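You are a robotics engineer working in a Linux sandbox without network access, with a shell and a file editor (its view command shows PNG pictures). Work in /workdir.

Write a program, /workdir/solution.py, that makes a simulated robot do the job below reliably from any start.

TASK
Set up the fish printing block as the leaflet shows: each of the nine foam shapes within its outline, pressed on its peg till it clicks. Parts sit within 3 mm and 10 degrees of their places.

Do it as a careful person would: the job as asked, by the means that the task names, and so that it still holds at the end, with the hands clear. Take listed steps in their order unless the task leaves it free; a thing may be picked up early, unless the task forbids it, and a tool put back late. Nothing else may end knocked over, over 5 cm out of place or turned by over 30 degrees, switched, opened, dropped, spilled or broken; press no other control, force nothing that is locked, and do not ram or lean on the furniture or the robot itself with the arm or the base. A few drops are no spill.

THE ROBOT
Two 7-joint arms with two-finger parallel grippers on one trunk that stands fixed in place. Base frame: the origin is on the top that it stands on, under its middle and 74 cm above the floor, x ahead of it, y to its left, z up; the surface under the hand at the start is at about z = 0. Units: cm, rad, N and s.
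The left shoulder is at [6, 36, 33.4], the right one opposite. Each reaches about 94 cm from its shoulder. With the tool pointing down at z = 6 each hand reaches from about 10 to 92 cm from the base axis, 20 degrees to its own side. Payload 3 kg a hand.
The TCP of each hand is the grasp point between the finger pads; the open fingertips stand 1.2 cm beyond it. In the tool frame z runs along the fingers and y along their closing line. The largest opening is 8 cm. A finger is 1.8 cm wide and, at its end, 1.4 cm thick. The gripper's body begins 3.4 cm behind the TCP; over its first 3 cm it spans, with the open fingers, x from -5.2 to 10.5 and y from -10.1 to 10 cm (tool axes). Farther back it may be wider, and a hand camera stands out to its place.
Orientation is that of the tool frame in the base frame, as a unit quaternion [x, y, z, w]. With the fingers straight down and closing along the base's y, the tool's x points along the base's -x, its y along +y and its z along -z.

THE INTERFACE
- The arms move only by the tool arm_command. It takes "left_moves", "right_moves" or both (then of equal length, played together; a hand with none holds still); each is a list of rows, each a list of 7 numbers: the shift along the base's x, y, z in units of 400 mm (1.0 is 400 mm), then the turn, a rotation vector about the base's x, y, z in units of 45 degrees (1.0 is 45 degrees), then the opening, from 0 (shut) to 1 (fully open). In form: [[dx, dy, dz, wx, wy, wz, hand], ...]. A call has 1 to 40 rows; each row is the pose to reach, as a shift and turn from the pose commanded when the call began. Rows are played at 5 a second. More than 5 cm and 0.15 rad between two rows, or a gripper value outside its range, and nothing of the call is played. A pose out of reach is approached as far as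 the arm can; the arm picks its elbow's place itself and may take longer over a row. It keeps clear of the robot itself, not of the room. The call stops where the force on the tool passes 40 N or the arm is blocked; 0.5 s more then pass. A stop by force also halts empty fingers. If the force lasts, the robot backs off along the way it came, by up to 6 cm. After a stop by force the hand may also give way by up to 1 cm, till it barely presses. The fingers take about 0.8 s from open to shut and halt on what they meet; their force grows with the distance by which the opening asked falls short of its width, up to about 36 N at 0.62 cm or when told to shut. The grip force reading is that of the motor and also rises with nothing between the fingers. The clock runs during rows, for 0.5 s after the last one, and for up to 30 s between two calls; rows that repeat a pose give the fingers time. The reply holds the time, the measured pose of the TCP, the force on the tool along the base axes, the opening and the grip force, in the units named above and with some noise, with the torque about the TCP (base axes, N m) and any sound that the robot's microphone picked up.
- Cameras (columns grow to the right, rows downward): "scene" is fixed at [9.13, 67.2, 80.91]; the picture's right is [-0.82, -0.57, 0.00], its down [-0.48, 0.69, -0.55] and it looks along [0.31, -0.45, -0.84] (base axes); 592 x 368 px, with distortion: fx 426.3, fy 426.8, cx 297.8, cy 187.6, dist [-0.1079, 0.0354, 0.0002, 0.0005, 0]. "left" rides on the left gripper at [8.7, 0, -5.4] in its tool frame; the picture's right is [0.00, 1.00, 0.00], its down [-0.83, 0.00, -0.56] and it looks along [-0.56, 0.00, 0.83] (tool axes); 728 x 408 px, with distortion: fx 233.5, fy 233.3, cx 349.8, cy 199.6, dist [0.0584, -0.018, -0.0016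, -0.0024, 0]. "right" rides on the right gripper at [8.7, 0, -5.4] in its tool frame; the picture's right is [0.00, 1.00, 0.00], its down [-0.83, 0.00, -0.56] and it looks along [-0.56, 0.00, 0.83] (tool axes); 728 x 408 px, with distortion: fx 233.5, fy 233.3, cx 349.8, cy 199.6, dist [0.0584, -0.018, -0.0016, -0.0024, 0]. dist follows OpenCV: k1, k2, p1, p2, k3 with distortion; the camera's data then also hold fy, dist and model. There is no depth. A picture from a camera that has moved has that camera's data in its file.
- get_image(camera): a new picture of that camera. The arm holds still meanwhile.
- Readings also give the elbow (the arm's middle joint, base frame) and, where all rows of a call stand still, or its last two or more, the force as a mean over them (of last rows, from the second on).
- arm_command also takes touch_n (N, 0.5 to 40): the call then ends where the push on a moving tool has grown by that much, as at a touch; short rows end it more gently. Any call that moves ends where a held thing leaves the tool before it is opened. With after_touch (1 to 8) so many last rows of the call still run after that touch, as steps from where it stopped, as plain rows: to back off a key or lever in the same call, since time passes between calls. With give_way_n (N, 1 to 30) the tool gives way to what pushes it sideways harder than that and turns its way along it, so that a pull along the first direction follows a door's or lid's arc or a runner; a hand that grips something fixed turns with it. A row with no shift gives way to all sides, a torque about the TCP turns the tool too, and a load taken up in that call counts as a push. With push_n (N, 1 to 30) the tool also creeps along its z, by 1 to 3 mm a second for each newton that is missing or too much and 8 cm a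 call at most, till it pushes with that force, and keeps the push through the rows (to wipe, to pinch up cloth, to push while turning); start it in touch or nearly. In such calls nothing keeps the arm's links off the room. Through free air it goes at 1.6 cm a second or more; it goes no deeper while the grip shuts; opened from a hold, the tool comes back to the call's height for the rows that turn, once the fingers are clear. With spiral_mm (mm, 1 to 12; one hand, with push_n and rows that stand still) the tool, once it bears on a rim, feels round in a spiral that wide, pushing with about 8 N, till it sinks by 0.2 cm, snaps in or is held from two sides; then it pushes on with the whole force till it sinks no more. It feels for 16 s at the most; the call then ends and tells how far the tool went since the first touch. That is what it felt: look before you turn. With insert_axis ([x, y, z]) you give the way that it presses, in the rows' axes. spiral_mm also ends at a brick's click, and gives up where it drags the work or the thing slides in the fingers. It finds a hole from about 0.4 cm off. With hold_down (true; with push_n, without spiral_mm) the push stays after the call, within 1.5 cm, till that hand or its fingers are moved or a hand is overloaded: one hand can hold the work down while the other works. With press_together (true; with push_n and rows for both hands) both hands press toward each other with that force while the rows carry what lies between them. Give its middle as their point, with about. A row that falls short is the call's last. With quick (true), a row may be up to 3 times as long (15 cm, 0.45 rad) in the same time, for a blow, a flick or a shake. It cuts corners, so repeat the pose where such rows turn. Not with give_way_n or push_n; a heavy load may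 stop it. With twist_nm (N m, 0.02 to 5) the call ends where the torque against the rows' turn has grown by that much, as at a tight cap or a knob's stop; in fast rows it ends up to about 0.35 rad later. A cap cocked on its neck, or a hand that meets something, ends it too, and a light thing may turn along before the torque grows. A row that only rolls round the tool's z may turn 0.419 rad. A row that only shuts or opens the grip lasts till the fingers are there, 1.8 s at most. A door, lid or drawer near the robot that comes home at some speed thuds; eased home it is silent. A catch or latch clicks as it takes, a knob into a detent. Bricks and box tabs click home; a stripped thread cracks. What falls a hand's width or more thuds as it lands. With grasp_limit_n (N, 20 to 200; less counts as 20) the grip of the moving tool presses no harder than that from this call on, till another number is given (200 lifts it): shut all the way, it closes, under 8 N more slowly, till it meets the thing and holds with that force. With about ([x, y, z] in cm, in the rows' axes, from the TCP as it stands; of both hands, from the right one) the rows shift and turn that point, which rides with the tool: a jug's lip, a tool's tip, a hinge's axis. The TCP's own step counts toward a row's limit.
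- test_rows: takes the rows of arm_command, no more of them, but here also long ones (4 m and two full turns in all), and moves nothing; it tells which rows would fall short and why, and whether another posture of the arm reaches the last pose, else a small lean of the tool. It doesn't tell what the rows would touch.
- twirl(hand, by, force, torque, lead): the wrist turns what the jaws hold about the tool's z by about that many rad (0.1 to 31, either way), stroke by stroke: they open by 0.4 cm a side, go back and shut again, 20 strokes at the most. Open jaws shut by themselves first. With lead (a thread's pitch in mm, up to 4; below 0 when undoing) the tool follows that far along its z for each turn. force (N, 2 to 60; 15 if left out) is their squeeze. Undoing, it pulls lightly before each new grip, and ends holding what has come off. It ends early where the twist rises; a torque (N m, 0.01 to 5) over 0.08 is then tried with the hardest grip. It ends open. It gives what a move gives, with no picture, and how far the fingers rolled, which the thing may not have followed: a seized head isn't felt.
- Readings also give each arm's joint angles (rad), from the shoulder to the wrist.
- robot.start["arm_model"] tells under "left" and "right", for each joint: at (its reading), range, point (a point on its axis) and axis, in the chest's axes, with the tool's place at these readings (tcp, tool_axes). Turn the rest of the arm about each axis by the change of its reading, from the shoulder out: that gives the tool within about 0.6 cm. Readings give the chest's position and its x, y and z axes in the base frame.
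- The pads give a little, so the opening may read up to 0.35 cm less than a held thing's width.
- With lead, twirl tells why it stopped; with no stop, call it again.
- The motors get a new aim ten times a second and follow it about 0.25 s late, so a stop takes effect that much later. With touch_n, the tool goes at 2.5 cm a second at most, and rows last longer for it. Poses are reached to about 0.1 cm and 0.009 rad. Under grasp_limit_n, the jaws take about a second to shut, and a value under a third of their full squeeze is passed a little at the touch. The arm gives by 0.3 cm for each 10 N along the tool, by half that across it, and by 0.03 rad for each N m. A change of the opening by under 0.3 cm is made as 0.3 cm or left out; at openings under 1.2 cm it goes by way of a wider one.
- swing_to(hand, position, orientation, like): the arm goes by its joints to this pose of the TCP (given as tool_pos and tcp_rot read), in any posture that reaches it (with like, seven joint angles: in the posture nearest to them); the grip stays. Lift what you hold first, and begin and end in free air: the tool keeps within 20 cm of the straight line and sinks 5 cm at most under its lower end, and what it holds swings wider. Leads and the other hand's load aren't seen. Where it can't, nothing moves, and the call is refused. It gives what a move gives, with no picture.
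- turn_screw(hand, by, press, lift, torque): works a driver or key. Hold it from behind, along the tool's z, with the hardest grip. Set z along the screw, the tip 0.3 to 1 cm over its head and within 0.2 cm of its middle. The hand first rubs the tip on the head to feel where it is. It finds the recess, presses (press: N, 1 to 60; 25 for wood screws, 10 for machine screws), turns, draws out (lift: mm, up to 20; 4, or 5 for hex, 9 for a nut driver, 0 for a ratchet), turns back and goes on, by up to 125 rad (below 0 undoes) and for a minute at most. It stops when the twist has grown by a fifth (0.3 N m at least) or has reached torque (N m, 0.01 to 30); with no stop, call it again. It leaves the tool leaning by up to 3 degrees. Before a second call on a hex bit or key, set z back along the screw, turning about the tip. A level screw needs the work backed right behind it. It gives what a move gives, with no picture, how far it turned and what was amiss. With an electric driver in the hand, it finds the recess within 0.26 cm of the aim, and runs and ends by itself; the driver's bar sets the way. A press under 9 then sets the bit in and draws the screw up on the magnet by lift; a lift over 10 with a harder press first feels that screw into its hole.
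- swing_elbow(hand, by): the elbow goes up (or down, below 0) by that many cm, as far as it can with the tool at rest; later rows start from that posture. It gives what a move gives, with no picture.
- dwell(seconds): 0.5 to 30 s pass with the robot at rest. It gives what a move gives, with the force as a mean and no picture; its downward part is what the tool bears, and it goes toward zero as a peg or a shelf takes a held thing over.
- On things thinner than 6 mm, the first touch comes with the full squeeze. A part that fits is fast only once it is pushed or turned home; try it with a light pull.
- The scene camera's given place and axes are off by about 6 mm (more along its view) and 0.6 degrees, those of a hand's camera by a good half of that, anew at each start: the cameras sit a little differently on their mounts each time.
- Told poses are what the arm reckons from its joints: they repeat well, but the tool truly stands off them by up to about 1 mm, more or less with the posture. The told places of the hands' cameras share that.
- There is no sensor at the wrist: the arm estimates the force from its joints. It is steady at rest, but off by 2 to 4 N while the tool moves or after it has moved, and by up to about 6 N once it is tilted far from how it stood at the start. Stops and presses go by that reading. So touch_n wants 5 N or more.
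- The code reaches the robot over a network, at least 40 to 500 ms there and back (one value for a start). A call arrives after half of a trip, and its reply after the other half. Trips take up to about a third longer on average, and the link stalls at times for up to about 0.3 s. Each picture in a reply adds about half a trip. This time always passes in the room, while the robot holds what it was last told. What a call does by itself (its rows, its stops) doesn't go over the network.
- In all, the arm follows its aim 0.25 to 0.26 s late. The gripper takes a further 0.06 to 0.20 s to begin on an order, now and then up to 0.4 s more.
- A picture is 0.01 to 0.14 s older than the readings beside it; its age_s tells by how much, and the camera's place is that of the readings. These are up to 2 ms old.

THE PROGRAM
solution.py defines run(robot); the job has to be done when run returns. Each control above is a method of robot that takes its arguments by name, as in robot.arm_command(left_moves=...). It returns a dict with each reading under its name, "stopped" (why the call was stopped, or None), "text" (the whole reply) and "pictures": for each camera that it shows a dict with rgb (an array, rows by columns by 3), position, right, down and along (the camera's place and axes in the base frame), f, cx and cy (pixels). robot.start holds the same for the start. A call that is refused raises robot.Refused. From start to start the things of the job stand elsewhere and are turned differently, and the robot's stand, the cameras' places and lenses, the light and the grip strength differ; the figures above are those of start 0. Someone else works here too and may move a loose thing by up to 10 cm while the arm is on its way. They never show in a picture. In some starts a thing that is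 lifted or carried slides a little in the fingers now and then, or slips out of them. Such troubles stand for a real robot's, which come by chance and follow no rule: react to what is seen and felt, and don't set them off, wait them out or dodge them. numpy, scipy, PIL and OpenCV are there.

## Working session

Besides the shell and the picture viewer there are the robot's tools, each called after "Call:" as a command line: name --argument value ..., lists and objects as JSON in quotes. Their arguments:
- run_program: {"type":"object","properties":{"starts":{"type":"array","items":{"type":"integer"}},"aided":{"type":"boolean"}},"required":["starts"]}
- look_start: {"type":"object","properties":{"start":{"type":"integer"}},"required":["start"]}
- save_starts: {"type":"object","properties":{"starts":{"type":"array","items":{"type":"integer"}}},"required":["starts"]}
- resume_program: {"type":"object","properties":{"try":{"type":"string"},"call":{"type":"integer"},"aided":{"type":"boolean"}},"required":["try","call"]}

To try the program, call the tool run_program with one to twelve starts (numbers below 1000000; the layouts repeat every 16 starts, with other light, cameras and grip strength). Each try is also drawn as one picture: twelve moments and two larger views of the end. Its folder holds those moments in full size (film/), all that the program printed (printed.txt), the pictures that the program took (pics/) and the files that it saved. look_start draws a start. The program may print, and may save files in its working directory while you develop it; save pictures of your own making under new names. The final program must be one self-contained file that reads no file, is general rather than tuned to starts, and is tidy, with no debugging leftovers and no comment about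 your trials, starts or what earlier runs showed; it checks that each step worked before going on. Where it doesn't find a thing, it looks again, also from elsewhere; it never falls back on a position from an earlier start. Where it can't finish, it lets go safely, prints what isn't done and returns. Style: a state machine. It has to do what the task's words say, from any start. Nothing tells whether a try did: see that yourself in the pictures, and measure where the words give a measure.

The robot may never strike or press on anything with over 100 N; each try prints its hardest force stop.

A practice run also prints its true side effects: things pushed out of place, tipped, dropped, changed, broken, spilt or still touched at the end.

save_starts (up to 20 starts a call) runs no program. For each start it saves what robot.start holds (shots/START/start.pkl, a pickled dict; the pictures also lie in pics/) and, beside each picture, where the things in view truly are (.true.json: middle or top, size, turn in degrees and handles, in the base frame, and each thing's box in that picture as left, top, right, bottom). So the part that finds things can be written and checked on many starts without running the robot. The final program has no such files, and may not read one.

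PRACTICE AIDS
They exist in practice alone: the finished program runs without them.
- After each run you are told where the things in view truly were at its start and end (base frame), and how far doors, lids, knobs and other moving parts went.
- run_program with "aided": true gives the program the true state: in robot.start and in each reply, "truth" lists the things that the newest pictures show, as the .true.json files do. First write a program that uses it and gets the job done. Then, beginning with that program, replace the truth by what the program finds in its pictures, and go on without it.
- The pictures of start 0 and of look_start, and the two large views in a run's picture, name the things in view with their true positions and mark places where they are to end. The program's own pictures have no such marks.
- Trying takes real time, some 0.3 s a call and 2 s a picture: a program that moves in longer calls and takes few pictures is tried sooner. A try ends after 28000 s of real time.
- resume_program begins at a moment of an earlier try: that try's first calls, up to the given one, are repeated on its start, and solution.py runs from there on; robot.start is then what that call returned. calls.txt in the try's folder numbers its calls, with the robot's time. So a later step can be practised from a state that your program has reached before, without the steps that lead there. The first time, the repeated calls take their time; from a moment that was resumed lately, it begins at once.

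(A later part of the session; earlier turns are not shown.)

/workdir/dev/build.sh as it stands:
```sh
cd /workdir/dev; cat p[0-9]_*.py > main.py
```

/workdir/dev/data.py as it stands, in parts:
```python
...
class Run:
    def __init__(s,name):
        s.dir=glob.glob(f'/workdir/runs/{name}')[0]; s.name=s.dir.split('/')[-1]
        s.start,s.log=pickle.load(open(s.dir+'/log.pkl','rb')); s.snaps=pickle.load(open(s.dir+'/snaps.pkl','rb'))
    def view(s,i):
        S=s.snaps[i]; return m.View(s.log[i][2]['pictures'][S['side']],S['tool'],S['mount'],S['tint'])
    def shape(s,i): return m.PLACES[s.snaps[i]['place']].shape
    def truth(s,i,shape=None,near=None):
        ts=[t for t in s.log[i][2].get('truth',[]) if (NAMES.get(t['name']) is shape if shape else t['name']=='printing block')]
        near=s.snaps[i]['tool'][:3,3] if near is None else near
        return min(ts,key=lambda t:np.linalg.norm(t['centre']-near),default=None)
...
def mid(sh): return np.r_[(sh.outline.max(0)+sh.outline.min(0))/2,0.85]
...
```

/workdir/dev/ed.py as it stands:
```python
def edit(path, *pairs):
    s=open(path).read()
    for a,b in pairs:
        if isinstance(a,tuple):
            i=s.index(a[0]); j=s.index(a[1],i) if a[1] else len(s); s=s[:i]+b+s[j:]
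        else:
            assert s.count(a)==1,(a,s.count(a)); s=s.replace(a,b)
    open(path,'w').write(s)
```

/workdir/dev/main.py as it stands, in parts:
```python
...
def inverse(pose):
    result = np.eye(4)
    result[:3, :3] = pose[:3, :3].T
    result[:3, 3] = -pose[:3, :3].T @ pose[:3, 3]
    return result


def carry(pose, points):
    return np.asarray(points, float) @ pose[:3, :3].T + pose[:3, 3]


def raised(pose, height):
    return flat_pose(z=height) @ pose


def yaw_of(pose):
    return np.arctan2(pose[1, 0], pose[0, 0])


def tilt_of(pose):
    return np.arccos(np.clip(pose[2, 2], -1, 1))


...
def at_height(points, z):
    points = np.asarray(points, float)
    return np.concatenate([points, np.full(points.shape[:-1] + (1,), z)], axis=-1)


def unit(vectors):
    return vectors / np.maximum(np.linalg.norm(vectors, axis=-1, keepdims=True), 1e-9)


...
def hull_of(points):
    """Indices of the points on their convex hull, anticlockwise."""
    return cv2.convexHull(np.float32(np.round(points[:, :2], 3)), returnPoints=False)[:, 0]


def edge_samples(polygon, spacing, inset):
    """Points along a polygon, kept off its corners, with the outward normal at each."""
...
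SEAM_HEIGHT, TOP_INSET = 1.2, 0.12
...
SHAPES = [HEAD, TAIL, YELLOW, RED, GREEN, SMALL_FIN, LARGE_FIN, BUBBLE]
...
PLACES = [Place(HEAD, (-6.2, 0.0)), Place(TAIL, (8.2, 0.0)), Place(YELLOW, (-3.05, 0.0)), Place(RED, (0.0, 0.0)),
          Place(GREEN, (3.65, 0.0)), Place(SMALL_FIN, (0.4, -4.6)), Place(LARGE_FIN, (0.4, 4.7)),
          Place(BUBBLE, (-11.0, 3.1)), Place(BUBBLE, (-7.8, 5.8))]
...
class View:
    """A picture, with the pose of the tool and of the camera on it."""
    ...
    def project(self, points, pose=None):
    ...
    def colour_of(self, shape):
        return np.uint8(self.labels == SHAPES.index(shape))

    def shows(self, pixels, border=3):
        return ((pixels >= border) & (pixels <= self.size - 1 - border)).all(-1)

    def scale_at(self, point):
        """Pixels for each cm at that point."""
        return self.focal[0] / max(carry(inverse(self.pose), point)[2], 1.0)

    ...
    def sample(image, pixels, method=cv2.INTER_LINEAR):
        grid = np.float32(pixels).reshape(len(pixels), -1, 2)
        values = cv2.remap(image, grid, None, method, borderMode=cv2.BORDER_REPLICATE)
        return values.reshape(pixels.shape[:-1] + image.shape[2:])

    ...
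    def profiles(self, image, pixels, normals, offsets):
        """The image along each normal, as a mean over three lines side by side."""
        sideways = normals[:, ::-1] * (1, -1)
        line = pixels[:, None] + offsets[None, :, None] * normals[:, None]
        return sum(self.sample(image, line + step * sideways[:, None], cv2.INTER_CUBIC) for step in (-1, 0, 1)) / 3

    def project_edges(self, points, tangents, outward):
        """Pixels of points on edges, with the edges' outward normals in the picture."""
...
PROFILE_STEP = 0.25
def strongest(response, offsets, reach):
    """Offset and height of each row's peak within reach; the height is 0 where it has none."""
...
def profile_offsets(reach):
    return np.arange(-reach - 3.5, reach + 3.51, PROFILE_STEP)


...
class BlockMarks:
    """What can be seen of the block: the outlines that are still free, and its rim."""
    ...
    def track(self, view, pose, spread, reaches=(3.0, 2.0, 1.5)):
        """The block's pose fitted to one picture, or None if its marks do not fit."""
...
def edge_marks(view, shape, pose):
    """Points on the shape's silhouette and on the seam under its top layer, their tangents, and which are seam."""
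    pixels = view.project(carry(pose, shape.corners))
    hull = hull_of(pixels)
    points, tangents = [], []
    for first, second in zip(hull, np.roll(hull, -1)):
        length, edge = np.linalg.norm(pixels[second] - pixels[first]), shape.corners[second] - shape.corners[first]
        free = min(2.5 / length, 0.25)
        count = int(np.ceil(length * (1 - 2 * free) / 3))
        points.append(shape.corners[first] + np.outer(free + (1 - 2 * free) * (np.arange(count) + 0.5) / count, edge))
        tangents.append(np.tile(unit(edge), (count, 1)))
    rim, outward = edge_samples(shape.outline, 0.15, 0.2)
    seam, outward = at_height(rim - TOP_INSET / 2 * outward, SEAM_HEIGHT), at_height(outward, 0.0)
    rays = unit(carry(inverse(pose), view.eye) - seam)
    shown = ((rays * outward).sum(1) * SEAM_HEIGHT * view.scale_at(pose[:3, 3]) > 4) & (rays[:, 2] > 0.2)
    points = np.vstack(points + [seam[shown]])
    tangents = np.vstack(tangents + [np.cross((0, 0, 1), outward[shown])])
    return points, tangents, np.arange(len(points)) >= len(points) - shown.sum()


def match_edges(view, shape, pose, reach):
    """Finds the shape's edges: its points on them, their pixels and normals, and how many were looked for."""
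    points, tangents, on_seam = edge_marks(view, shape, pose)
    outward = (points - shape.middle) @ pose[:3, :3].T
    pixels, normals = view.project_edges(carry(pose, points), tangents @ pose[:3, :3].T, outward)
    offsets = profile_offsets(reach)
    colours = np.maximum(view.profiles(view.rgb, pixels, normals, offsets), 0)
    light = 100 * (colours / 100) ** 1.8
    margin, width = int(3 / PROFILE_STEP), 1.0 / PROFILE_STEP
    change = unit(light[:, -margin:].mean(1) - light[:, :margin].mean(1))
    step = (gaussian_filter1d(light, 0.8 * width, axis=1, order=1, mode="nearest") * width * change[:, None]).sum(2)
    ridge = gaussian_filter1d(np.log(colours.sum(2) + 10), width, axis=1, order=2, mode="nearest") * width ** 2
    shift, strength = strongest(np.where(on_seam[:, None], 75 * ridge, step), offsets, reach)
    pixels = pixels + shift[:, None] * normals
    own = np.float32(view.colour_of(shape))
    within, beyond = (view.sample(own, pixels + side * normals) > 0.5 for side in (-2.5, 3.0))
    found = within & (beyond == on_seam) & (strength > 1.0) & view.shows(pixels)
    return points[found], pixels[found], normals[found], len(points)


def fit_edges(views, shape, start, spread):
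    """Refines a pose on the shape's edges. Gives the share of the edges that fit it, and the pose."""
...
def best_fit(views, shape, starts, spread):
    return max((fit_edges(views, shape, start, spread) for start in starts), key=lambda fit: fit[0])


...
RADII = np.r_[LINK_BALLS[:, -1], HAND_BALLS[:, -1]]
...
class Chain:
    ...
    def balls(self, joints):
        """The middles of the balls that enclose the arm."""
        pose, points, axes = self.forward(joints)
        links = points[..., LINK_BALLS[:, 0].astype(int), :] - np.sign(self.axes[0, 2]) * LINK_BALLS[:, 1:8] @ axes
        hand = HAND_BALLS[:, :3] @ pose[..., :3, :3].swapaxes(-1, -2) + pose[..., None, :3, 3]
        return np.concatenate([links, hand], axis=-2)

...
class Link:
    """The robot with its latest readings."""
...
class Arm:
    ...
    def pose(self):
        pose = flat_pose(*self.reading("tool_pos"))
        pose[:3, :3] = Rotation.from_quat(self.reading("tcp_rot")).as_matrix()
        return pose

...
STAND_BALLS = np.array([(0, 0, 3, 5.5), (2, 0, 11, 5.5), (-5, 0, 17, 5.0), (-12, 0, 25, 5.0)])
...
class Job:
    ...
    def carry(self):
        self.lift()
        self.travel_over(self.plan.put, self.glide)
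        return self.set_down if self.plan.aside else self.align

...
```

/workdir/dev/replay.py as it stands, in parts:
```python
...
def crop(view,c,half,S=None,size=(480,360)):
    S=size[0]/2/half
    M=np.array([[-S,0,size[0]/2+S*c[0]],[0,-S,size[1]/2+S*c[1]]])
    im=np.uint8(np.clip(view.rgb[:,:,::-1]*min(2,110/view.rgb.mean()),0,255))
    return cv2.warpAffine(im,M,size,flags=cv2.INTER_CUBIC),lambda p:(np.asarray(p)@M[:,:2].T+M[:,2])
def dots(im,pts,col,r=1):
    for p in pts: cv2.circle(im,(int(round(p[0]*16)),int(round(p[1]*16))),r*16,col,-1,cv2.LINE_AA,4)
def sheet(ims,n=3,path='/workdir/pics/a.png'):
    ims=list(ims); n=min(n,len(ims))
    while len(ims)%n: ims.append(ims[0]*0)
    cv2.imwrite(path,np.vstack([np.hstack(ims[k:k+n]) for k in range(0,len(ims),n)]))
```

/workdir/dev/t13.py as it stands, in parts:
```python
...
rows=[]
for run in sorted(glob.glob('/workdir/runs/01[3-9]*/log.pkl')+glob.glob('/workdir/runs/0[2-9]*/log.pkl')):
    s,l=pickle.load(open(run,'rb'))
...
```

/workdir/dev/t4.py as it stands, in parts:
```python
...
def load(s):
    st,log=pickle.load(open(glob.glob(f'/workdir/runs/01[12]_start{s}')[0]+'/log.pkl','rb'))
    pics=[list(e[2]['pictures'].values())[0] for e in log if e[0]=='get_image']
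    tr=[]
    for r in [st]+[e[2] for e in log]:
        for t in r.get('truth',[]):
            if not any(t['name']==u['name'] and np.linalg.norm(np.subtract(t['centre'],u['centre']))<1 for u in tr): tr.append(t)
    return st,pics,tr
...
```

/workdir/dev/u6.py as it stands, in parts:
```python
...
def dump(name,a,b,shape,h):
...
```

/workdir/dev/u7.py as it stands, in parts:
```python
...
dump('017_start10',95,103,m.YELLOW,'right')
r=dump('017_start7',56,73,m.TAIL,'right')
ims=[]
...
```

View /workdir/pics/a.png

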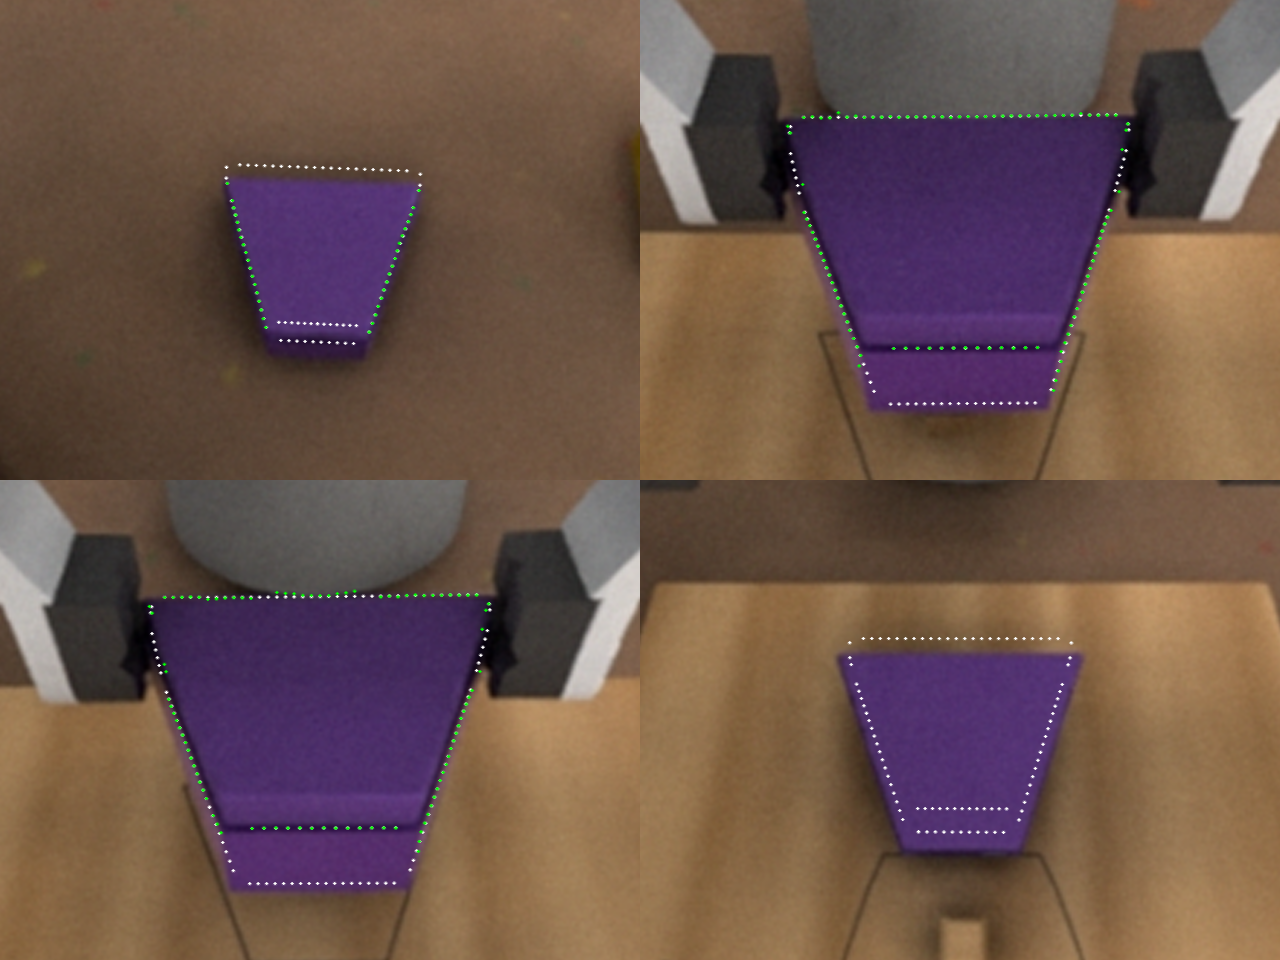

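```bash
cd /workdir/dev; cat > u8.py <<'EOF'
from data import *
r=Run('017_start7'); i=63; S=r.snaps[i]; v=r.view(i); pose=S['tool']@S['held']
print(m.carry(pose,mid(m.TAIL)))
for sl in (0,0.3,0.6):
    sh,p=m.fit_edges([v],m.TAIL,m.raised(pose,-sl),m.FREE); print(sl,sh,m.carry(p,mid(m.TAIL)),np.degrees(m.tilt_of(p)))
ims=[]
for off in ((1,-1.5),(-1.5,1.8),(-2,-1)):
  for reach in (4,2):
    im,f=crop(v,v.project(m.carry(pose,(off[0],off[1],1.2))),30,size=(480,360))
    pts,_,_=m.edge_marks(v,m.TAIL,pose); dots(im,f(v.project(m.carry(pose,pts))),(255,255,255),2)
    p,px,n,cnt=m.match_edges(v,m.TAIL,pose,reach); dots(im,f(px),(0,255,0),2); ims.append(im)
sheet(ims[::2]+ims[1::2],3)
EOF
python u8.py
```

```text
[16.96  1.28  6.46]
0 0.7121212121212122 [16.59  1.31  6.13] 3.019795125266498
0.3 0.4580152671755725 [16.8   1.26  6.17] 1.7299218521036923
0.6 0.6492537313432836 [16.84  1.25  6.28] 2.5941223408183154
```

View /workdir/pics/a.png

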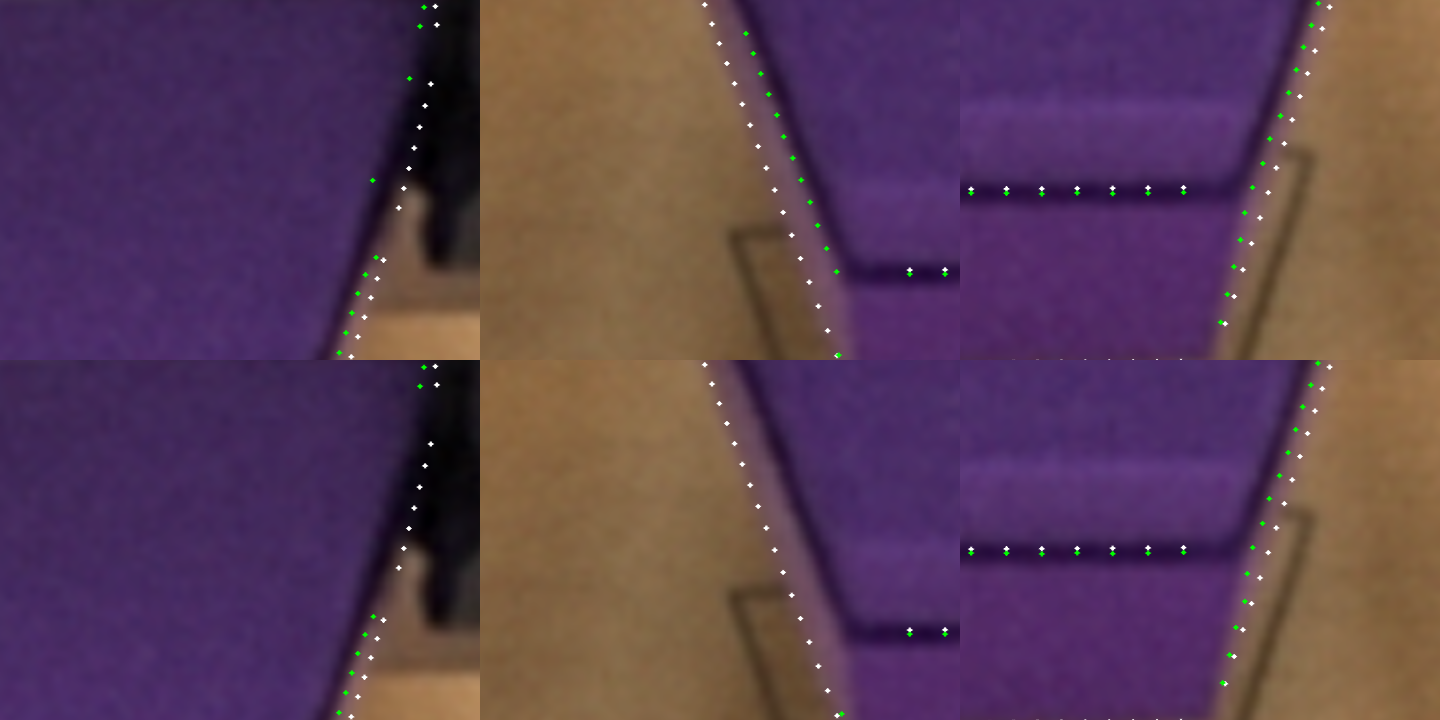

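```bash
cd /workdir/dev; cat > mkheld.py <<'EOF'
from data import *
out=[]
for name in sorted(os.path.basename(p) for p in glob.glob('/workdir/runs/01[6-9]*')+glob.glob('/workdir/runs/0[2-9]*') if os.path.exists(p+'/snaps.pkl')):
    r=Run(name); first=None
    for i,S in r.snaps.items():
        if S['state']!='align': first=None; continue
        if S['opening']<1 or 'truth' not in r.log[i][2]: continue
        if first is not None: continue
        first=i
        sh=r.shape(i); v=r.view(i); t=r.truth(i,sh); tb=r.truth(i)
        b=m.BlockMarks([m.PLACES[k] for k in S['covered']]).track(v,S['block'],m.BLOCK_DRIFT)
        if b is None or t is None: continue
        # truth of the part after the move that follows (the reply of the picture may lag)
        out.append(dict(name=name,i=i,pic=r.log[i][2]['pictures'][S['side']],S=S,shape=m.SHAPES.index(sh),t=t,tb=tb,block=b))
pickle.dump(out,open('held2.pkl','wb')); print(len(out))
EOF
python mkheld.py; cat > bh.py <<'EOF'
from data import *
D=pickle.load(open('held2.pkl','rb'))
for d in D: d['v']=m.View(d['pic'],d['S']['tool'],d['S']['mount'],d['S']['tint'])
def bench(fit,verbose=True):
    rows=[]
    for d in D:
        S=d['S']; sh=m.SHAPES[d['shape']]; p0=S['tool']@S['held']
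        share,p=fit(d['v'],sh,p0)
        e=m.carry(p,mid(sh))-d['t']['centre']; e[:2]-=d['block'][:2,3]-d['tb']['centre'][:2]; e[2]-=d['block'][2,3]-2.6
        e=S['tool'][:3,:3].T@e; e0=S['tool'][:3,:3].T@(m.carry(p0,mid(sh))-d['t']['centre'])
        g=np.degrees(m.yaw_of(m.inverse(S['held'])@m.DOWN))
        rows.append((d['shape'],round(g/10)*10%360,d['name'],d['i'],share,e,e0,np.degrees(m.tilt_of(p)),d['t']['tilt']))
    if verbose:
        for x in sorted(rows,key=lambda x:x[:2]): print(m.SHAPES[x[0]].name,x[1],x[2],x[3],'%.2f'%x[4],x[5],'prior',x[6],'%.1f'%x[7],x[8],'***' if np.abs(x[5][:2]).max()>0.14 else '')
    E=np.array([x[5] for x in rows]); print('mean',E.mean(0).round(3),'rms',np.sqrt((E**2).mean(0)).round(3),'max',np.abs(E).max(0),'share',np.percentile([x[4] for x in rows],[0,10,50]))
cur=lambda v,sh,p: m.best_fit([v],sh,[m.raised(p,-s) for s in (0,0.3,0.6)],m.FREE)
if __name__=='__main__': bench(cur)
EOF
python bh.py
```

```text
73
head 0 016_start4 42 0.73 [ 0.1   0.01 -0.01] prior [-0.04  0.07  0.02] 0.4 1 
head 0 017_start8 40 0.75 [0.11 0.04 0.01] prior [ 0.07  0.02 -0.07] 0.9 0 
head 90 016_start5 55 0.84 [ 0.13 -0.03  0.  ] prior [ 0.02 -0.06 -0.08] 0.6 0 
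head 90 017_start10 43 0.81 [ 0.05 -0.02 -0.03] prior [-0.   -0.05 -0.06] 0.4 0 
head 90 017_start15 43 0.84 [0.06 0.06 0.  ] prior [-0.06  0.13 -0.12] 0.5 0 
head 270 017_start6 42 0.87 [ 0.05  0.03 -0.01] prior [-0.07  0.07 -0.03] 0.4 0 
head 270 017_start7 39 0.87 [ 0.1  -0.07 -0.03] prior [ 0.1  -0.   -0.03] 0.4 1 
head 270 017_start9 44 0.89 [0.07 0.07 0.05] prior [-0.   -0.01  0.13] 0.3 1 
tail 0 016_start4 67 0.71 [-0.22  0.12  0.15] prior [-0.07 -0.03 -0.06] 2.0 0 ***
tail 0 017_start7 63 0.71 [-0.34  0.    0.39] prior [-0.04  0.02  0.04] 3.0 0 ***
tail 0 017_start7 115 0.66 [0.05 0.19 0.02] prior [-0.03  0.11 -0.23] 0.7 1 ***
tail 90 016_start5 80 0.92 [-0.06 -0.03  0.03] prior [ 0.02  0.03 -0.12] 0.7 0 
tail 90 017_start10 77 0.87 [-0.01  0.   -0.01] prior [ 0.06  0.04 -0.07] 0.4 0 
tail 90 017_start6 136 0.92 [-0.01 -0.01  0.03] prior [-0.03  0.07  0.07] 0.6 1 
tail 180 017_start9 71 0.87 [ 0.07  0.04 -0.05] prior [ 0.05  0.04 -0.07] 0.8 0 
tail 270 017_start15 70 0.94 [0.16 0.03 0.05] prior [ 0.06 -0.08  0.09] 0.6 0 ***
tail 270 017_start8 68 0.92 [ 0.13 -0.01  0.1 ] prior [ 0.02 -0.09 -0.05] 0.2 0 
yellow stripe 0 016_start4 97 0.87 [0.   0.08 0.03] prior [ 0.04  0.03 -0.07] 0.8 0 
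yellow stripe 0 017_start10 120 0.83 [0.05 0.03 0.02] prior [ 0.07  0.08 -0.04] 0.5 0 
yellow stripe 0 017_start8 94 0.80 [ 0.02 -0.02  0.02] prior [-0.01 -0.07 -0.07] 0.6 0 
yellow stripe 180 016_start5 107 0.84 [-0.01  0.03  0.04] prior [-0.01 -0.14 -0.17] 1.6 2 
yellow stripe 180 017_start15 107 0.75 [0.06 0.04 0.08] prior [ 0.22 -0.04 -0.07] 0.6 1 
yellow stripe 180 017_start6 164 0.90 [-0.05 -0.03  0.07] prior [ 0.05 -0.04 -0.04] 0.3 0 
yellow stripe 180 017_start7 145 0.87 [-0.12  0.02  0.01] prior [ 0.13  0.01 -0.03] 1.2 1 
yellow stripe 180 017_start9 99 0.85 [-0.03  0.05  0.06] prior [ 0.02 -0.01  0.  ] 0.9 0 
red stripe 0 016_start4 122 0.92 [ 0.03 -0.03  0.02] prior [ 0.05 -0.07 -0.08] 0.1 0 
red stripe 0 017_start10 158 0.93 [-0.02  0.08  0.08] prior [0.06 0.11 0.03] 1.1 0 
red stripe 0 017_start15 161 0.86 [0.06 0.04 0.06] prior [-0.01 -0.03 -0.1 ] 0.9 0 
red stripe 0 017_start6 201 0.63 [-0.03  0.04  0.03] prior [ 0.09  0.04 -0.04] 1.5 0 
red stripe 0 017_start9 124 0.47 [-0.09  0.03  0.06] prior [-0.03  0.04 -0.01] 0.9 0 
red stripe 180 016_start5 137 0.86 [ 0.01 -0.01  0.06] prior [ 0.05 -0.04 -0.06] 0.7 0 
red stripe 180 017_start7 171 0.91 [-0.04  0.03  0.05] prior [-0.    0.04 -0.1 ] 0.5 0 
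red stripe 180 017_start8 131 0.73 [-0.01  0.    0.04] prior [ 0.03 -0.14 -0.1 ] 0.6 0 
green stripe 0 016_start4 182 0.88 [ 0.05 -0.    0.04] prior [ 0.02  0.07 -0.05] 0.5 0 
green stripe 0 017_start7 198 0.87 [ 0.02  0.08 -0.02] prior [ 0.03 -0.05 -0.08] 0.9 0 
green stripe 0 017_start9 149 0.87 [ 0.05 -0.01  0.04] prior [0.02 0.05 0.08] 0.9 1 
green stripe 180 016_start5 167 0.93 [-0.02 -0.   -0.03] prior [-0.    0.02 -0.13] 0.3 1 
green stripe 180 017_start10 193 0.82 [-0.02  0.05  0.07] prior [ 0.02 -0.   -0.04] 0.1 0 
green stripe 180 017_start15 186 0.82 [ 0.06  0.1  -0.04] prior [-0.03  0.11 -0.18] 0.3 0 
green stripe 180 017_start6 239 0.86 [ 0.01 -0.04  0.15] prior [0.03 0.04 0.05] 0.4 0 
green stripe 180 017_start8 159 0.82 [-0.04 -0.07  0.03] prior [ 0.04  0.01 -0.11] 0.7 1 
small fin 120 016_start5 193 0.79 [ 0.04 -0.07 -0.05] prior [-0.05  0.01 -0.37] 0.6 1 
small fin 120 017_start8 186 0.82 [ 0.03 -0.    0.01] prior [ 0.11  0.03 -0.07] 0.6 0 
small fin 300 016_start4 207 0.94 [-0.03 -0.09  0.02] prior [-0.09 -0.06  0.02] 1.3 1 
small fin 300 017_start10 231 0.89 [ 0.1   0.01 -0.06] prior [-0.02  0.01 -0.05] 0.1 0 
small fin 300 017_start15 209 0.88 [-0.01  0.02  0.01] prior [ 0.03 -0.13 -0.04] 0.6 0 
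small fin 300 017_start6 264 0.91 [ 0.08 -0.   -0.09] prior [ 0.11 -0.05 -0.08] 1.0 1 
small fin 300 017_start7 224 0.89 [ 0.06 -0.08  0.05] prior [-0.01 -0.03  0.02] 0.3 0 
small fin 300 017_start9 175 0.88 [0.06 0.08 0.  ] prior [0.02 0.05 0.06] 0.6 0 
large fin 60 016_start5 220 0.94 [-0.   -0.03 -0.04] prior [-0.05 -0.03 -0.12] 0.5 1 
large fin 60 017_start10 267 0.94 [ 0.06  0.06 -0.01] prior [ 0.08 -0.02 -0.03] 0.8 0 
large fin 60 017_start15 239 0.94 [-0.01 -0.02  0.02] prior [-0.01  0.   -0.08] 0.7 0 
large fin 60 017_start6 330 0.92 [-0.02 -0.01  0.02] prior [-0.01  0.07  0.02] 0.4 1 
large fin 60 017_start7 253 0.96 [ 0.05  0.11 -0.06] prior [-0.01  0.06 -0.17] 0.5 0 
large fin 60 017_start8 220 0.95 [0.03 0.06 0.01] prior [-0.04 -0.   -0.05] 0.7 1 
large fin 60 017_start9 202 0.96 [0.02 0.03 0.  ] prior [-0.08 -0.07  0.01] 0.5 0 
large fin 240 016_start4 232 0.83 [ 0.07  0.02 -0.03] prior [0.05 0.04 0.01] 0.6 0 
bubble 90 016_start4 259 0.45 [ 0.09 -0.02 -0.03] prior [0.04 0.05 0.05] 0.4 0 
bubble 90 016_start4 301 0.59 [-0.04 -0.06 -0.05] prior [-0.02  0.06 -0.  ] 1.0 1 
bubble 90 016_start5 254 0.79 [ 0.    0.03 -0.01] prior [-0.01  0.12  0.02] 0.3 0 
bubble 90 017_start15 290 0.70 [-0.05  0.09 -0.13] prior [ 0.06 -0.05 -0.18] 0.9 0 
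bubble 90 017_start6 378 0.64 [-0.03  0.01  0.04] prior [ 0.07 -0.1   0.05] 1.4 1 
bubble 270 016_start5 281 0.66 [ 0.14  0.03 -0.11] prior [-0.13  0.05 -0.25] 0.1 0 ***
bubble 270 017_start10 295 0.65 [ 0.03 -0.    0.03] prior [-0.02 -0.04 -0.01] 0.1 0 
bubble 270 017_start10 330 0.72 [-0.   -0.09 -0.02] prior [-0.04 -0.    0.02] 0.7 0 
bubble 270 017_start15 266 0.66 [-0.03  0.12  0.01] prior [ 0.07 -0.07 -0.05] 1.2 1 
bubble 270 017_start6 355 0.66 [0.01 0.02 0.14] prior [-0.04  0.03  0.02] 0.7 0 
bubble 270 017_start7 277 0.62 [ 0.06  0.23 -0.11] prior [-0.01 -0.01 -0.17] 0.4 0 ***
bubble 270 017_start7 329 0.62 [ 0.21  0.05 -0.03] prior [ 0.08 -0.08 -0.17] 0.6 0 ***
bubble 270 017_start8 258 0.52 [ 0.12  0.1  -0.  ] prior [ 0.05  0.06 -0.04] 0.4 0 
bubble 270 017_start8 290 0.77 [-0.    0.06  0.02] prior [-0.    0.12 -0.01] 0.8 1 
bubble 270 017_start9 241 0.69 [ 0.07 -0.14 -0.04] prior [ 0.04 -0.04  0.04] 1.1 0 ***
bubble 270 017_start9 279 0.67 [ 0.01  0.05 -0.02] prior [0.02 0.08 0.  ] 1.2 1 
mean [0.02 0.02 0.02] rms [0.08 0.06 0.07] max [0.34 0.23 0.39] share [0.45 0.64 0.84]
```

```bash
cd /workdir/dev; cat > u9.py <<'EOF'
from bh import *
from main import *
def mk(graze,lo,useseam):
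  def edge_marks(view, shape, pose):
    pixels = view.project(carry(pose, shape.corners))
    hull = hull_of(pixels); eye=carry(inverse(pose), view.eye)
    points, tangents = [], []
    for first, second in zip(hull, np.roll(hull, -1)):
        length, edge = np.linalg.norm(pixels[second] - pixels[first]), shape.corners[second] - shape.corners[first]
        free = min(2.5 / length, 0.25)
        count = int(np.ceil(length * (1 - 2 * free) / 3))
        if first<len(shape.outline) and second<len(shape.outline) and shape.period:
            c=shape.corners[first]+edge/2; n=unit(np.cross(edge,(0,0,1))); n*=np.sign(n@(c-shape.middle))
            if lo<unit(eye-c)@n<graze: continue
        points.append(shape.corners[first] + np.outer(free + (1 - 2 * free) * (np.arange(count) + 0.5) / count, edge))
        tangents.append(np.tile(unit(edge), (count, 1)))
    rim, outward = edge_samples(shape.outline, 0.15, 0.2)
    seam, outward = at_height(rim - TOP_INSET / 2 * outward, SEAM_HEIGHT), at_height(outward, 0.0)
    rays = unit(eye - seam)
    shown = ((rays * outward).sum(1) * SEAM_HEIGHT * view.scale_at(pose[:3, 3]) > useseam) & (rays[:, 2] > 0.2)
    points = np.vstack(points + [seam[shown]])
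    tangents = np.vstack(tangents + [np.cross((0, 0, 1), outward[shown])])
    return points, tangents, np.arange(len(points)) >= len(points) - shown.sum()
  return edge_marks
def mm(relax):
  def match_edges(view, shape, pose, reach):
    points, tangents, on_seam = m.edge_marks(view, shape, pose)
    outward = (points - shape.middle) @ pose[:3, :3].T
    pixels, normals = view.project_edges(carry(pose, points), tangents @ pose[:3, :3].T, outward)
    offsets = profile_offsets(reach)
    colours = np.maximum(view.profiles(view.rgb, pixels, normals, offsets), 0)
    light = 100 * (colours / 100) ** 1.8
    margin, width = int(3 / PROFILE_STEP), 1.0 / PROFILE_STEP
    change = unit(light[:, -margin:].mean(1) - light[:, :margin].mean(1))
    step = (gaussian_filter1d(light, 0.8 * width, axis=1, order=1, mode="nearest") * width * change[:, None]).sum(2)
    ridge = gaussian_filter1d(np.log(colours.sum(2) + 10), width, axis=1, order=2, mode="nearest") * width ** 2
    shift, strength = strongest(np.where(on_seam[:, None], 75 * ridge, step), offsets, reach)
    pixels = pixels + shift[:, None] * normals
    own = np.float32(view.colour_of(shape))
    within, beyond = (view.sample(own, pixels + side * normals) > 0.5 for side in (-2.5, 3.0))
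    found = within & ((on_seam|~beyond) if relax else (beyond == on_seam)) & (strength > 1.0) & view.shows(pixels)
    return points[found], pixels[found], normals[found], len(points)
  return match_edges
def show(fit):
    for d in D:
        if d['shape']<2 or d['shape']==4:
            S=d['S']; sh=m.SHAPES[d['shape']]
            if round(np.degrees(m.yaw_of(m.inverse(S['held'])@m.DOWN))/90)%2: continue
            share,p=fit(d['v'],sh,S['tool']@S['held'])
            e=m.carry(p,mid(sh))-d['t']['centre']; e[:2]-=d['block'][:2,3]-d['tb']['centre'][:2]; e[2]-=d['block'][2,3]-2.6
            if d['shape']<2: print('   ',sh.name,'%.2f'%share,S['tool'][:3,:3].T@e,end='')
    print()
for args,relax in (((0,0,4),0),((0.2,0.03,4),0),((0.2,0.03,4),1),((0.2,0.03,1.5),1),((0.3,0.03,1.5),1),((0,0,1.5),1),((0.25,0.0,2.5),1)):
    m.edge_marks=mk(*args); m.match_edges=mm(relax); print(args,relax); bench(cur,False); show(cur)
EOF
python u9.py
```

```text
(0, 0, 4) 0
mean [0.02 0.02 0.02] rms [0.08 0.06 0.07] max [0.34 0.23 0.39] share [0.45 0.64 0.84]
    head 0.73 [ 0.1   0.01 -0.01]    tail 0.71 [-0.22  0.12  0.15]    tail 0.71 [-0.34  0.    0.39]    tail 0.66 [0.05 0.19 0.02]    head 0.75 [0.11 0.04 0.01]    tail 0.87 [ 0.07  0.04 -0.05]
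(0.2, 0.03, 4) 0
mean [0.03 0.02 0.01] rms [0.07 0.06 0.05] max [0.21 0.23 0.14] share [0.45 0.64 0.85]
    head 0.76 [0.08 0.01 0.  ]    tail 0.89 [-0.08  0.06  0.01]    tail 0.85 [0.04 0.13 0.09]    tail 0.73 [ 0.11  0.11 -0.04]    head 0.76 [0.07 0.05 0.03]    tail 0.87 [ 0.07  0.04 -0.05]
(0.2, 0.03, 4) 1
mean [0.03 0.02 0.01] rms [0.07 0.06 0.05] max [0.21 0.23 0.14] share [0.55 0.67 0.86]
    head 0.81 [ 0.09  0.   -0.  ]    tail 0.89 [-0.08  0.06  0.01]    tail 0.85 [0.04 0.13 0.09]    tail 0.73 [ 0.11  0.11 -0.04]    head 0.81 [0.08 0.04 0.03]    tail 0.87 [ 0.07  0.04 -0.05]
(0.2, 0.03, 1.5) 1
mean [0.03 0.02 0.01] rms [0.07 0.06 0.05] max [0.21 0.23 0.14] share [0.55 0.67 0.86]
    head 0.81 [ 0.11  0.01 -0.02]    tail 0.91 [-0.07  0.05 -0.  ]    tail 0.88 [0.08 0.07 0.06]    tail 0.77 [ 0.11  0.17 -0.03]    head 0.84 [ 0.14  0.03 -0.02]    tail 0.87 [ 0.07  0.04 -0.05]
(0.3, 0.03, 1.5) 1
mean [0.03 0.02 0.01] rms [0.07 0.06 0.05] max [0.23 0.23 0.14] share [0.55 0.67 0.86]
    head 0.73 [ 0.18  0.01 -0.08]    tail 0.91 [-0.07  0.05 -0.  ]    tail 0.88 [0.08 0.07 0.06]    tail 0.77 [ 0.11  0.17 -0.03]    head 0.72 [ 0.23  0.04 -0.09]    tail 0.87 [ 0.07  0.04 -0.05]
(0, 0, 1.5) 1
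mean [0.03 0.02 0.01] rms [0.07 0.06 0.06] max [0.21 0.23 0.16] share [0.55 0.67 0.86]
    head 0.76 [ 0.11  0.01 -0.02]    tail 0.80 [-0.08  0.05  0.  ]    tail 0.75 [-0.04  0.1   0.16]    tail 0.70 [ 0.1   0.17 -0.03]    head 0.79 [ 0.14  0.03 -0.02]    tail 0.87 [ 0.07  0.04 -0.05]
(0.25, 0.0, 2.5) 1
mean [0.03 0.02 0.01] rms [0.07 0.06 0.05] max [0.21 0.23 0.14] share [0.55 0.67 0.86]
    head 0.73 [ 0.18  0.01 -0.08]    tail 0.84 [-0.1  -0.01  0.03]    tail 0.84 [0.05 0.08 0.09]    tail 0.70 [ 0.1   0.15 -0.03]    head 0.78 [ 0.19  0.04 -0.06]    tail 0.87 [ 0.07  0.04 -0.05]
```

```bash
cd /workdir/dev; python - <<'EOF'
from ed import edit
edit('p2_vision.py',
 (("    pixels = view.project(carry(pose, shape.corners))\n    hull = hull_of(pixels)\n    points, tangents","    rim, outward = edge_samples(shape.outline, 0.15"), '''    pixels, eye = view.project(carry(pose, shape.corners)), carry(inverse(pose), view.eye)
    hull = hull_of(pixels)
    points, tangents = [], []
    for first, second in zip(hull, np.roll(hull, -1)):
        start, edge = shape.corners[first], shape.corners[second] - shape.corners[first]
        # A side seen at a grazing angle mirrors the ground, which blurs its lower edge.
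        if start[2] == edge[2] == 0 and 0.03 < abs(unit(eye - start - edge / 2) @ np.cross(unit(edge), (0, 0, 1))) < 0.2:
            continue
        length = np.linalg.norm(pixels[second] - pixels[first])
        free = min(2.5 / length, 0.25)
        count = int(np.ceil(length * (1 - 2 * free) / 3))
        points.append(start + np.outer(free + (1 - 2 * free) * (np.arange(count) + 0.5) / count, edge))
        tangents.append(np.tile(unit(edge), (count, 1)))
'''),
 ("    rays = unit(carry(inverse(pose), view.eye) - seam)","    rays = unit(eye - seam)"),
 ("found = within & (beyond == on_seam) &","found = within & (on_seam | ~beyond) &"))
EOF
sh build.sh; python -c "
from bh import *
bench(cur,False)"; cat > u10.py <<'EOF'
import pickle,numpy as np,sys,glob
np.set_printoptions(precision=2,suppress=True,linewidth=220)
import main as m
class R: pass
rows=[]
for run in sorted(glob.glob('/workdir/runs/01[3-9]*/log.pkl')+glob.glob('/workdir/runs/0[2-9]*/log.pkl')):
    s,l=pickle.load(open(run,'rb'))
    if 'arm_model' not in s: continue
    r0=R(); r0.start=s; link=m.Link(r0); arms={h:m.Arm(link,h) for h in ('left','right')}
    seen=set()
    for i,(n,k,r) in enumerate(l):
        if n=='swing_to' and 'like' in k:
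            a=arms[k['hand']]; o=arms['left' if a.side=='right' else 'right']
            key=tuple(np.round(k['like'],1))
            if key not in seen: rows.append(dict(refused=isinstance(r,str),run=run[14:25],i=i,side=a.side,start=a.joints,like=np.array(k['like']),other=o.joints,end=None if isinstance(r,str) else np.array(r[a.side+'_joint angles']),pos=np.array(k['position']),chain=a.chain,ochain=o.chain))
            seen.add(key)
        if not isinstance(r,str): link.readings.update(r)
pickle.dump(rows,open('swings.pkl','wb'))
def pairs(x,n=3):
    b=x['chain'].balls(x['like']); f=np.vstack([x['ochain'].balls(x['other']),m.STAND_BALLS[:,:3],b[:9]]); rf=np.r_[m.RADII,m.STAND_BALLS[:,3],m.RADII[:9]]
    d=np.linalg.norm(b[:,None]-f,axis=2)-m.RADII[:,None]-rf; d[:9]=99; d[:17,-9:]=99
    return [(int(i),int(j),float(round(d[i,j],1))) for i,j in zip(*np.unravel_index(np.argsort(d.ravel())[:n],d.shape))]
print(len(m.RADII))
for x in sorted(rows,key=lambda x:pairs(x)[0][2]):
    if x['refused'] or pairs(x)[0][2]<3.2: print('REF' if x['refused'] else 'ok ',x['run'],x['i'],x['side'][0],x['pos'].round(),x['like'],pairs(x),'' if x['refused'] else np.abs(x['end']-x['like']).max().round(2))
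EOF
python u10.py
```

```text
mean [0.03 0.02 0.01] rms [0.07 0.06 0.05] max [0.21 0.23 0.15] share [0.56 0.67 0.86]
38
REF 015_start4/ 42 l [ 28. -28.  12.] [ 1.24  0.64 -0.    1.71  0.    0.78 -0.41] [(16, 6, -0.9), (14, 6, 5.6), (16, 5, 5.8)] 
REF 015_start4/ 198 r [30. 32. 12.] [ 1.23  0.79 -0.    1.45  0.    0.9  -3.17] [(16, 6, -0.8), (14, 6, 3.5), (16, 5, 4.5)] 
REF 015_start4/ 203 r [31. 33. 12.] [ 1.23  0.82 -0.    1.39  0.    0.93 -0.03] [(16, 6, -0.8), (14, 6, 3.1), (16, 5, 4.3)] 
REF 015_start4/ 34 l [ 28. -29.  12.] [ 1.08  0.69  0.2   1.65 -0.17  0.82 -1.87] [(16, 6, -0.6), (16, 5, 6.0), (14, 6, 6.2)] 
REF 015_start4/ 38 l [ 28. -29.  12.] [ 1.08  0.69  0.2   1.65 -0.17  0.82  1.27] [(16, 6, -0.6), (16, 5, 6.0), (34, 2, 6.0)] 
REF 015_start5/ 687 r [31. 31. 12.] [ 1.22  0.76  0.    1.51 -0.    0.88  0.35] [(16, 6, -0.2), (14, 6, 4.4), (16, 5, 5.4)] 
ok  015_start5/ 692 r [31. 31. 12.] [ 1.22  0.76  0.    1.51 -0.    0.88 -2.79] [(16, 6, -0.2), (14, 6, 4.4), (16, 5, 5.4)] 0.05
ok  015_start3/ 316 l [ 30. -40.  12.] [ 1.06  1.16  0.44  0.85 -0.43  1.2  -0.87] [(16, 6, -0.1), (14, 6, 1.9), (16, 5, 3.0)] 0.02
ok  015_start5/ 701 r [31. 31. 12.] [ 1.21  0.76  0.    1.51 -0.    0.87 -2.75] [(16, 6, 0.2), (14, 6, 4.7), (16, 5, 5.8)] 0.03
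ok  015_start5/ 793 r [30. 29. 12.] [ 1.21  0.72  0.    1.59 -0.    0.84 -2.67] [(16, 6, 0.2), (14, 6, 5.3), (16, 5, 6.2)] 0.06
ok  013_start2/ 66 r [26. 32. 12.] [1.05 0.75 0.22 1.56 0.2  0.83 1.5 ] [(16, 6, 0.3), (34, 3, 5.0), (34, 2, 5.9)] 0.02
ok  015_start5/ 772 r [31. 29. 12.] [ 1.21  0.72  0.    1.59 -0.    0.84  0.52] [(16, 6, 0.4), (14, 6, 5.5), (16, 5, 6.4)] 0.02
ok  017_start15 230 l [ 27. -34.  12.] [ 0.61  1.16  1.03  1.34 -1.    1.2  -3.08] [(16, 6, 0.5), (24, 2, 4.1), (32, 3, 4.2)] 0.04
ok  015_start2/ 66 r [26. 32. 12.] [ 0.62  1.    0.89  1.49 -0.85  1.07 -1.  ] [(16, 6, 0.6), (18, 6, 5.7), (36, 3, 6.0)] 0.02
ok  015_start5/ 731 r [31. 30. 12.] [ 1.2   0.75  0.    1.53 -0.    0.86 -2.69] [(16, 6, 0.7), (14, 6, 5.3), (16, 5, 6.5)] 0.02
ok  015_start5/ 803 r [31. 30. 12.] [ 1.2   0.73  0.    1.56 -0.    0.85 -2.65] [(16, 6, 0.7), (14, 6, 5.5), (16, 5, 6.6)] 0.05
ok  016_start5/ 156 r [30. 31. 12.] [ 1.05  0.77  0.22  1.52 -0.19  0.88  0.5 ] [(16, 6, 0.7), (14, 6, 6.2), (16, 5, 6.6)] 0.01
REF 017_start6/ 297 l [ 26. -26.  12.] [ 1.09  0.59  0.19  1.83 -0.15  0.74 -2.63] [(16, 6, 0.7), (22, 2, 5.2), (32, 3, 5.3)] 
ok  015_start5/ 751 r [32. 30. 12.] [ 1.2   0.74  0.    1.54 -0.    0.86 -2.65] [(16, 6, 0.8), (14, 6, 5.5), (16, 5, 6.6)] 0.07
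ok  016_start4/ 282 l [ 24. -36.  12.] [ 0.91  1.11  0.63  1.03 -0.26  1.27 -1.95] [(16, 6, 0.8), (16, 5, 4.4), (14, 6, 4.7)] 0.01
REF 017_start6/ 103 r [14. 26. 12.] [ 0.53  0.83  0.87  1.89 -0.    0.73  1.44] [(34, 3, 0.8), (16, 6, 1.9), (35, 6, 3.0)] 
REF 017_start6/ 284 l [ 25. -26.  12.] [ 1.09  0.58  0.19  1.84 -0.15  0.74  0.48] [(16, 6, 0.8), (23, 2, 5.1), (31, 3, 5.2)] 
ok  017_start6/ 348 l [ 27. -34.  12.] [ 0.6   1.17  1.05  1.32 -1.02  1.21 -0.9 ] [(16, 6, 0.8), (16, 5, 6.7), (36, 3, 7.6)] 0.03
ok  017_start8/ 239 l [ 31. -30.  12.] [ 1.14  0.74  0.09  1.55 -0.08  0.86  1.43] [(16, 6, 0.8), (14, 6, 5.9), (16, 5, 6.6)] 0.01
ok  017_start10 248 l [ 23. -28.  12.] [ 0.73  0.84  0.67  1.56 -0.3   1.11  0.96] [(16, 6, 0.9), (23, 2, 5.8), (35, 6, 6.5)] 0.02
ok  017_start15 227 l [ 27. -36.  12.] [ 0.86  0.86  0.48  1.51 -0.05  0.69 -1.13] [(16, 6, 0.9), (16, 5, 6.5), (14, 6, 6.9)] 0.01
REF 017_start6/ 59 r [14. 26. 12.] [ 0.66  0.72  0.77  1.92 -0.19  0.7  -1.48] [(16, 6, 0.9), (36, 6, 1.3), (19, 6, 1.6)] 
REF 017_start6/ 73 r [14. 25. 12.] [ 0.66  0.61  0.72  2.12 -1.12  0.38  0.89] [(19, 6, 0.9), (18, 6, 1.8), (36, 6, 1.9)] 
ok  015_start5/ 761 r [32. 30. 13.] [ 1.17  0.72  0.03  1.55 -0.02  0.87 -1.05] [(16, 6, 1.0), (14, 6, 6.2), (16, 5, 6.9)] 0.03
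ok  015_start5/ 762 r [32. 30. 12.] [ 1.2   0.73  0.    1.56 -0.    0.85  0.52] [(16, 6, 1.0), (14, 6, 5.6), (16, 5, 6.8)] 0.01
REF 017_start6/ 310 l [ 25. -25.  12.] [ 1.1   0.57  0.18  1.86 -0.15  0.73 -0.57] [(16, 6, 1.0), (18, 6, 5.4), (19, 6, 5.6)] 
ok  015_start2/ 337 l [ 30. -27.  12.] [ 1.21  0.63 -0.    1.73  0.    0.78 -0.71] [(16, 6, 1.1), (14, 6, 7.0), (16, 5, 7.6)] 0.01
REF 016_start4/ 138 r [17. 23. 12.] [ 0.89  0.54  0.44  1.98  0.17  0.76 -1.94] [(16, 6, 1.1), (36, 6, 4.5), (21, 2, 5.5)] 
ok  017_start8/ 251 l [ 28. -25.  12.] [ 1.16  0.59  0.08  1.82 -0.06  0.74  1.1 ] [(16, 6, 1.1), (18, 6, 7.7), (14, 6, 7.9)] 0.01
ok  016_start4/ 200 r [30. 32. 12.] [ 0.86  0.86  0.48  1.43 -0.44  0.96 -2.91] [(16, 6, 1.2), (16, 5, 7.0), (14, 6, 7.3)] 0.02
ok  016_start4/ 34 l [ 28. -28.  12.] [ 0.88  0.7   0.42  1.69 -0.36  0.83 -3.35] [(16, 6, 1.4), (24, 2, 6.8), (32, 3, 7.1)] 0.01
ok  015_start4/ 46 l [ 28. -28.  12.] [ 0.88  0.7   0.41  1.7  -0.36  0.82 -3.33] [(16, 6, 1.6), (24, 2, 7.0), (32, 3, 7.2)] 0.01
ok  016_start4/ 162 r [14. 23. 12.] [ 1.49  0.41 -0.04  2.19  0.74  0.36 -1.37] [(16, 6, 1.7), (36, 6, 2.7), (19, 6, 3.9)] 0.05
ok  017_start6/ 257 r [31. 27. 12.] [ 1.2   0.64 -0.    1.72  0.    0.78 -3.13] [(16, 6, 1.7), (14, 6, 7.3), (16, 5, 8.1)] 0.06
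ok  017_start15 142 l [ 34. -42.  12.] [ 1.15  1.06  0.12  1.06 -0.13  0.73 -3.11] [(16, 6, 1.9), (14, 6, 2.7), (16, 5, 5.5)] 0.05
ok  017_start9/ 117 l [ 25. -29.  12.] [ 0.62  0.86  0.8   1.65 -0.73  0.95 -0.54] [(16, 6, 1.9), (18, 6, 5.1), (19, 6, 5.4)] 0.02
ok  017_start10 95 r [19. 25. 12.] [ 0.65  0.68  0.7   1.9  -0.11  0.76 -1.69] [(16, 6, 2.3), (36, 6, 4.7), (19, 6, 6.2)] 0.01
ok  016_start4/ 150 r [18. 22. 12.] [0.9  0.49 0.42 2.05 0.18 0.65 1.39] [(16, 6, 2.4), (35, 6, 4.3), (34, 3, 4.6)] 0.0
ok  015_start3/ 120 l [ 21. -22.  12.] [ 1.32  0.45 -0.    2.05  0.    0.64  0.02] [(16, 6, 2.5), (18, 6, 3.0), (19, 6, 3.4)] 0.01
ok  017_start10 212 l [11. -7. 12.] [ 1.26  0.19  0.15  2.42  0.21  0.84 -2.75] [(37, 39, 2.5), (26, 39, 5.6), (27, 39, 5.6)] 0.07
ok  017_start10 111 r [25. 27. 12.] [ 0.62  0.8   0.77  1.73 -0.69  0.9  -3.05] [(16, 6, 2.6), (23, 2, 4.5), (18, 6, 4.7)] 0.02
ok  017_start7/ 136 r [26. 29. 12.] [ 0.6   0.86  0.8   1.65 -0.73  0.96 -2.07] [(16, 6, 2.7), (18, 6, 6.2), (19, 6, 6.4)] 0.03
ok  013_start3/ 111 l [ 21. -21.  12.] [ 1.32  0.44 -0.    2.07  0.    0.63  0.04] [(16, 6, 2.8), (18, 6, 3.1), (19, 6, 3.5)] 0.0
ok  017_start6/ 119 l [14. 26. 12.] [ 0.89 -0.13  0.06  2.97 -0.03  1.2  -0.02] [(34, 45, 2.8), (37, 43, 3.8), (37, 44, 3.9)] 0.0
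ok  017_start6/ 371 l [10. -9. 12.] [ 0.47  0.26  0.95  2.54 -0.46  0.49 -2.89] [(27, 39, 2.9), (22, 39, 2.9), (37, 39, 3.1)] 0.03
ok  017_start7/ 56 r [19. 20. 12.] [ 1.34  0.41 -0.    2.12  0.    0.61 -1.1 ] [(18, 6, 2.9), (19, 6, 3.2), (16, 6, 4.0)] 0.04
ok  017_start7/ 164 l [ 11. -14.  12.] [ 2.16  0.33 -0.65  2.37  0.38  0.54  1.42] [(24, 39, 3.1), (22, 39, 4.1), (18, 6, 4.2)] 0.04
REF 017_start6/ 88 l [15. 26. 12.] [-0.47 -0.27  1.08  2.97  0.48  1.27 -0.1 ] [(34, 45, 3.5), (34, 48, 3.9), (37, 43, 4.1)] 
REF 017_start15 127 r [ 34. -42.  12.] [-2.26  1.01  1.64  2.95 -1.38  1.04 -1.39] [(17, 48, 5.4), (18, 48, 11.6), (19, 48, 11.7)] 
REF 017_start15 128 r [ 37. -37.  15.] [-2.18  0.89  1.83  2.95 -1.29  0.88 -1.25] [(17, 48, 5.5), (32, 48, 11.9), (17, 47, 12.0)] 
REF 015_start4/ 223 l [41. 15. 14.] [ 0.86 -0.02 -0.48  2.8  -0.98  0.06 -2.21] [(17, 46, 14.3), (17, 47, 16.8), (17, 45, 17.9)] 
REF 015_start4/ 219 l [34.  5. 14.] [ 1.19  0.01 -0.49  2.76 -0.99  0.07 -2.16] [(17, 46, 15.6), (22, 39, 18.0), (17, 47, 18.3)] 
```

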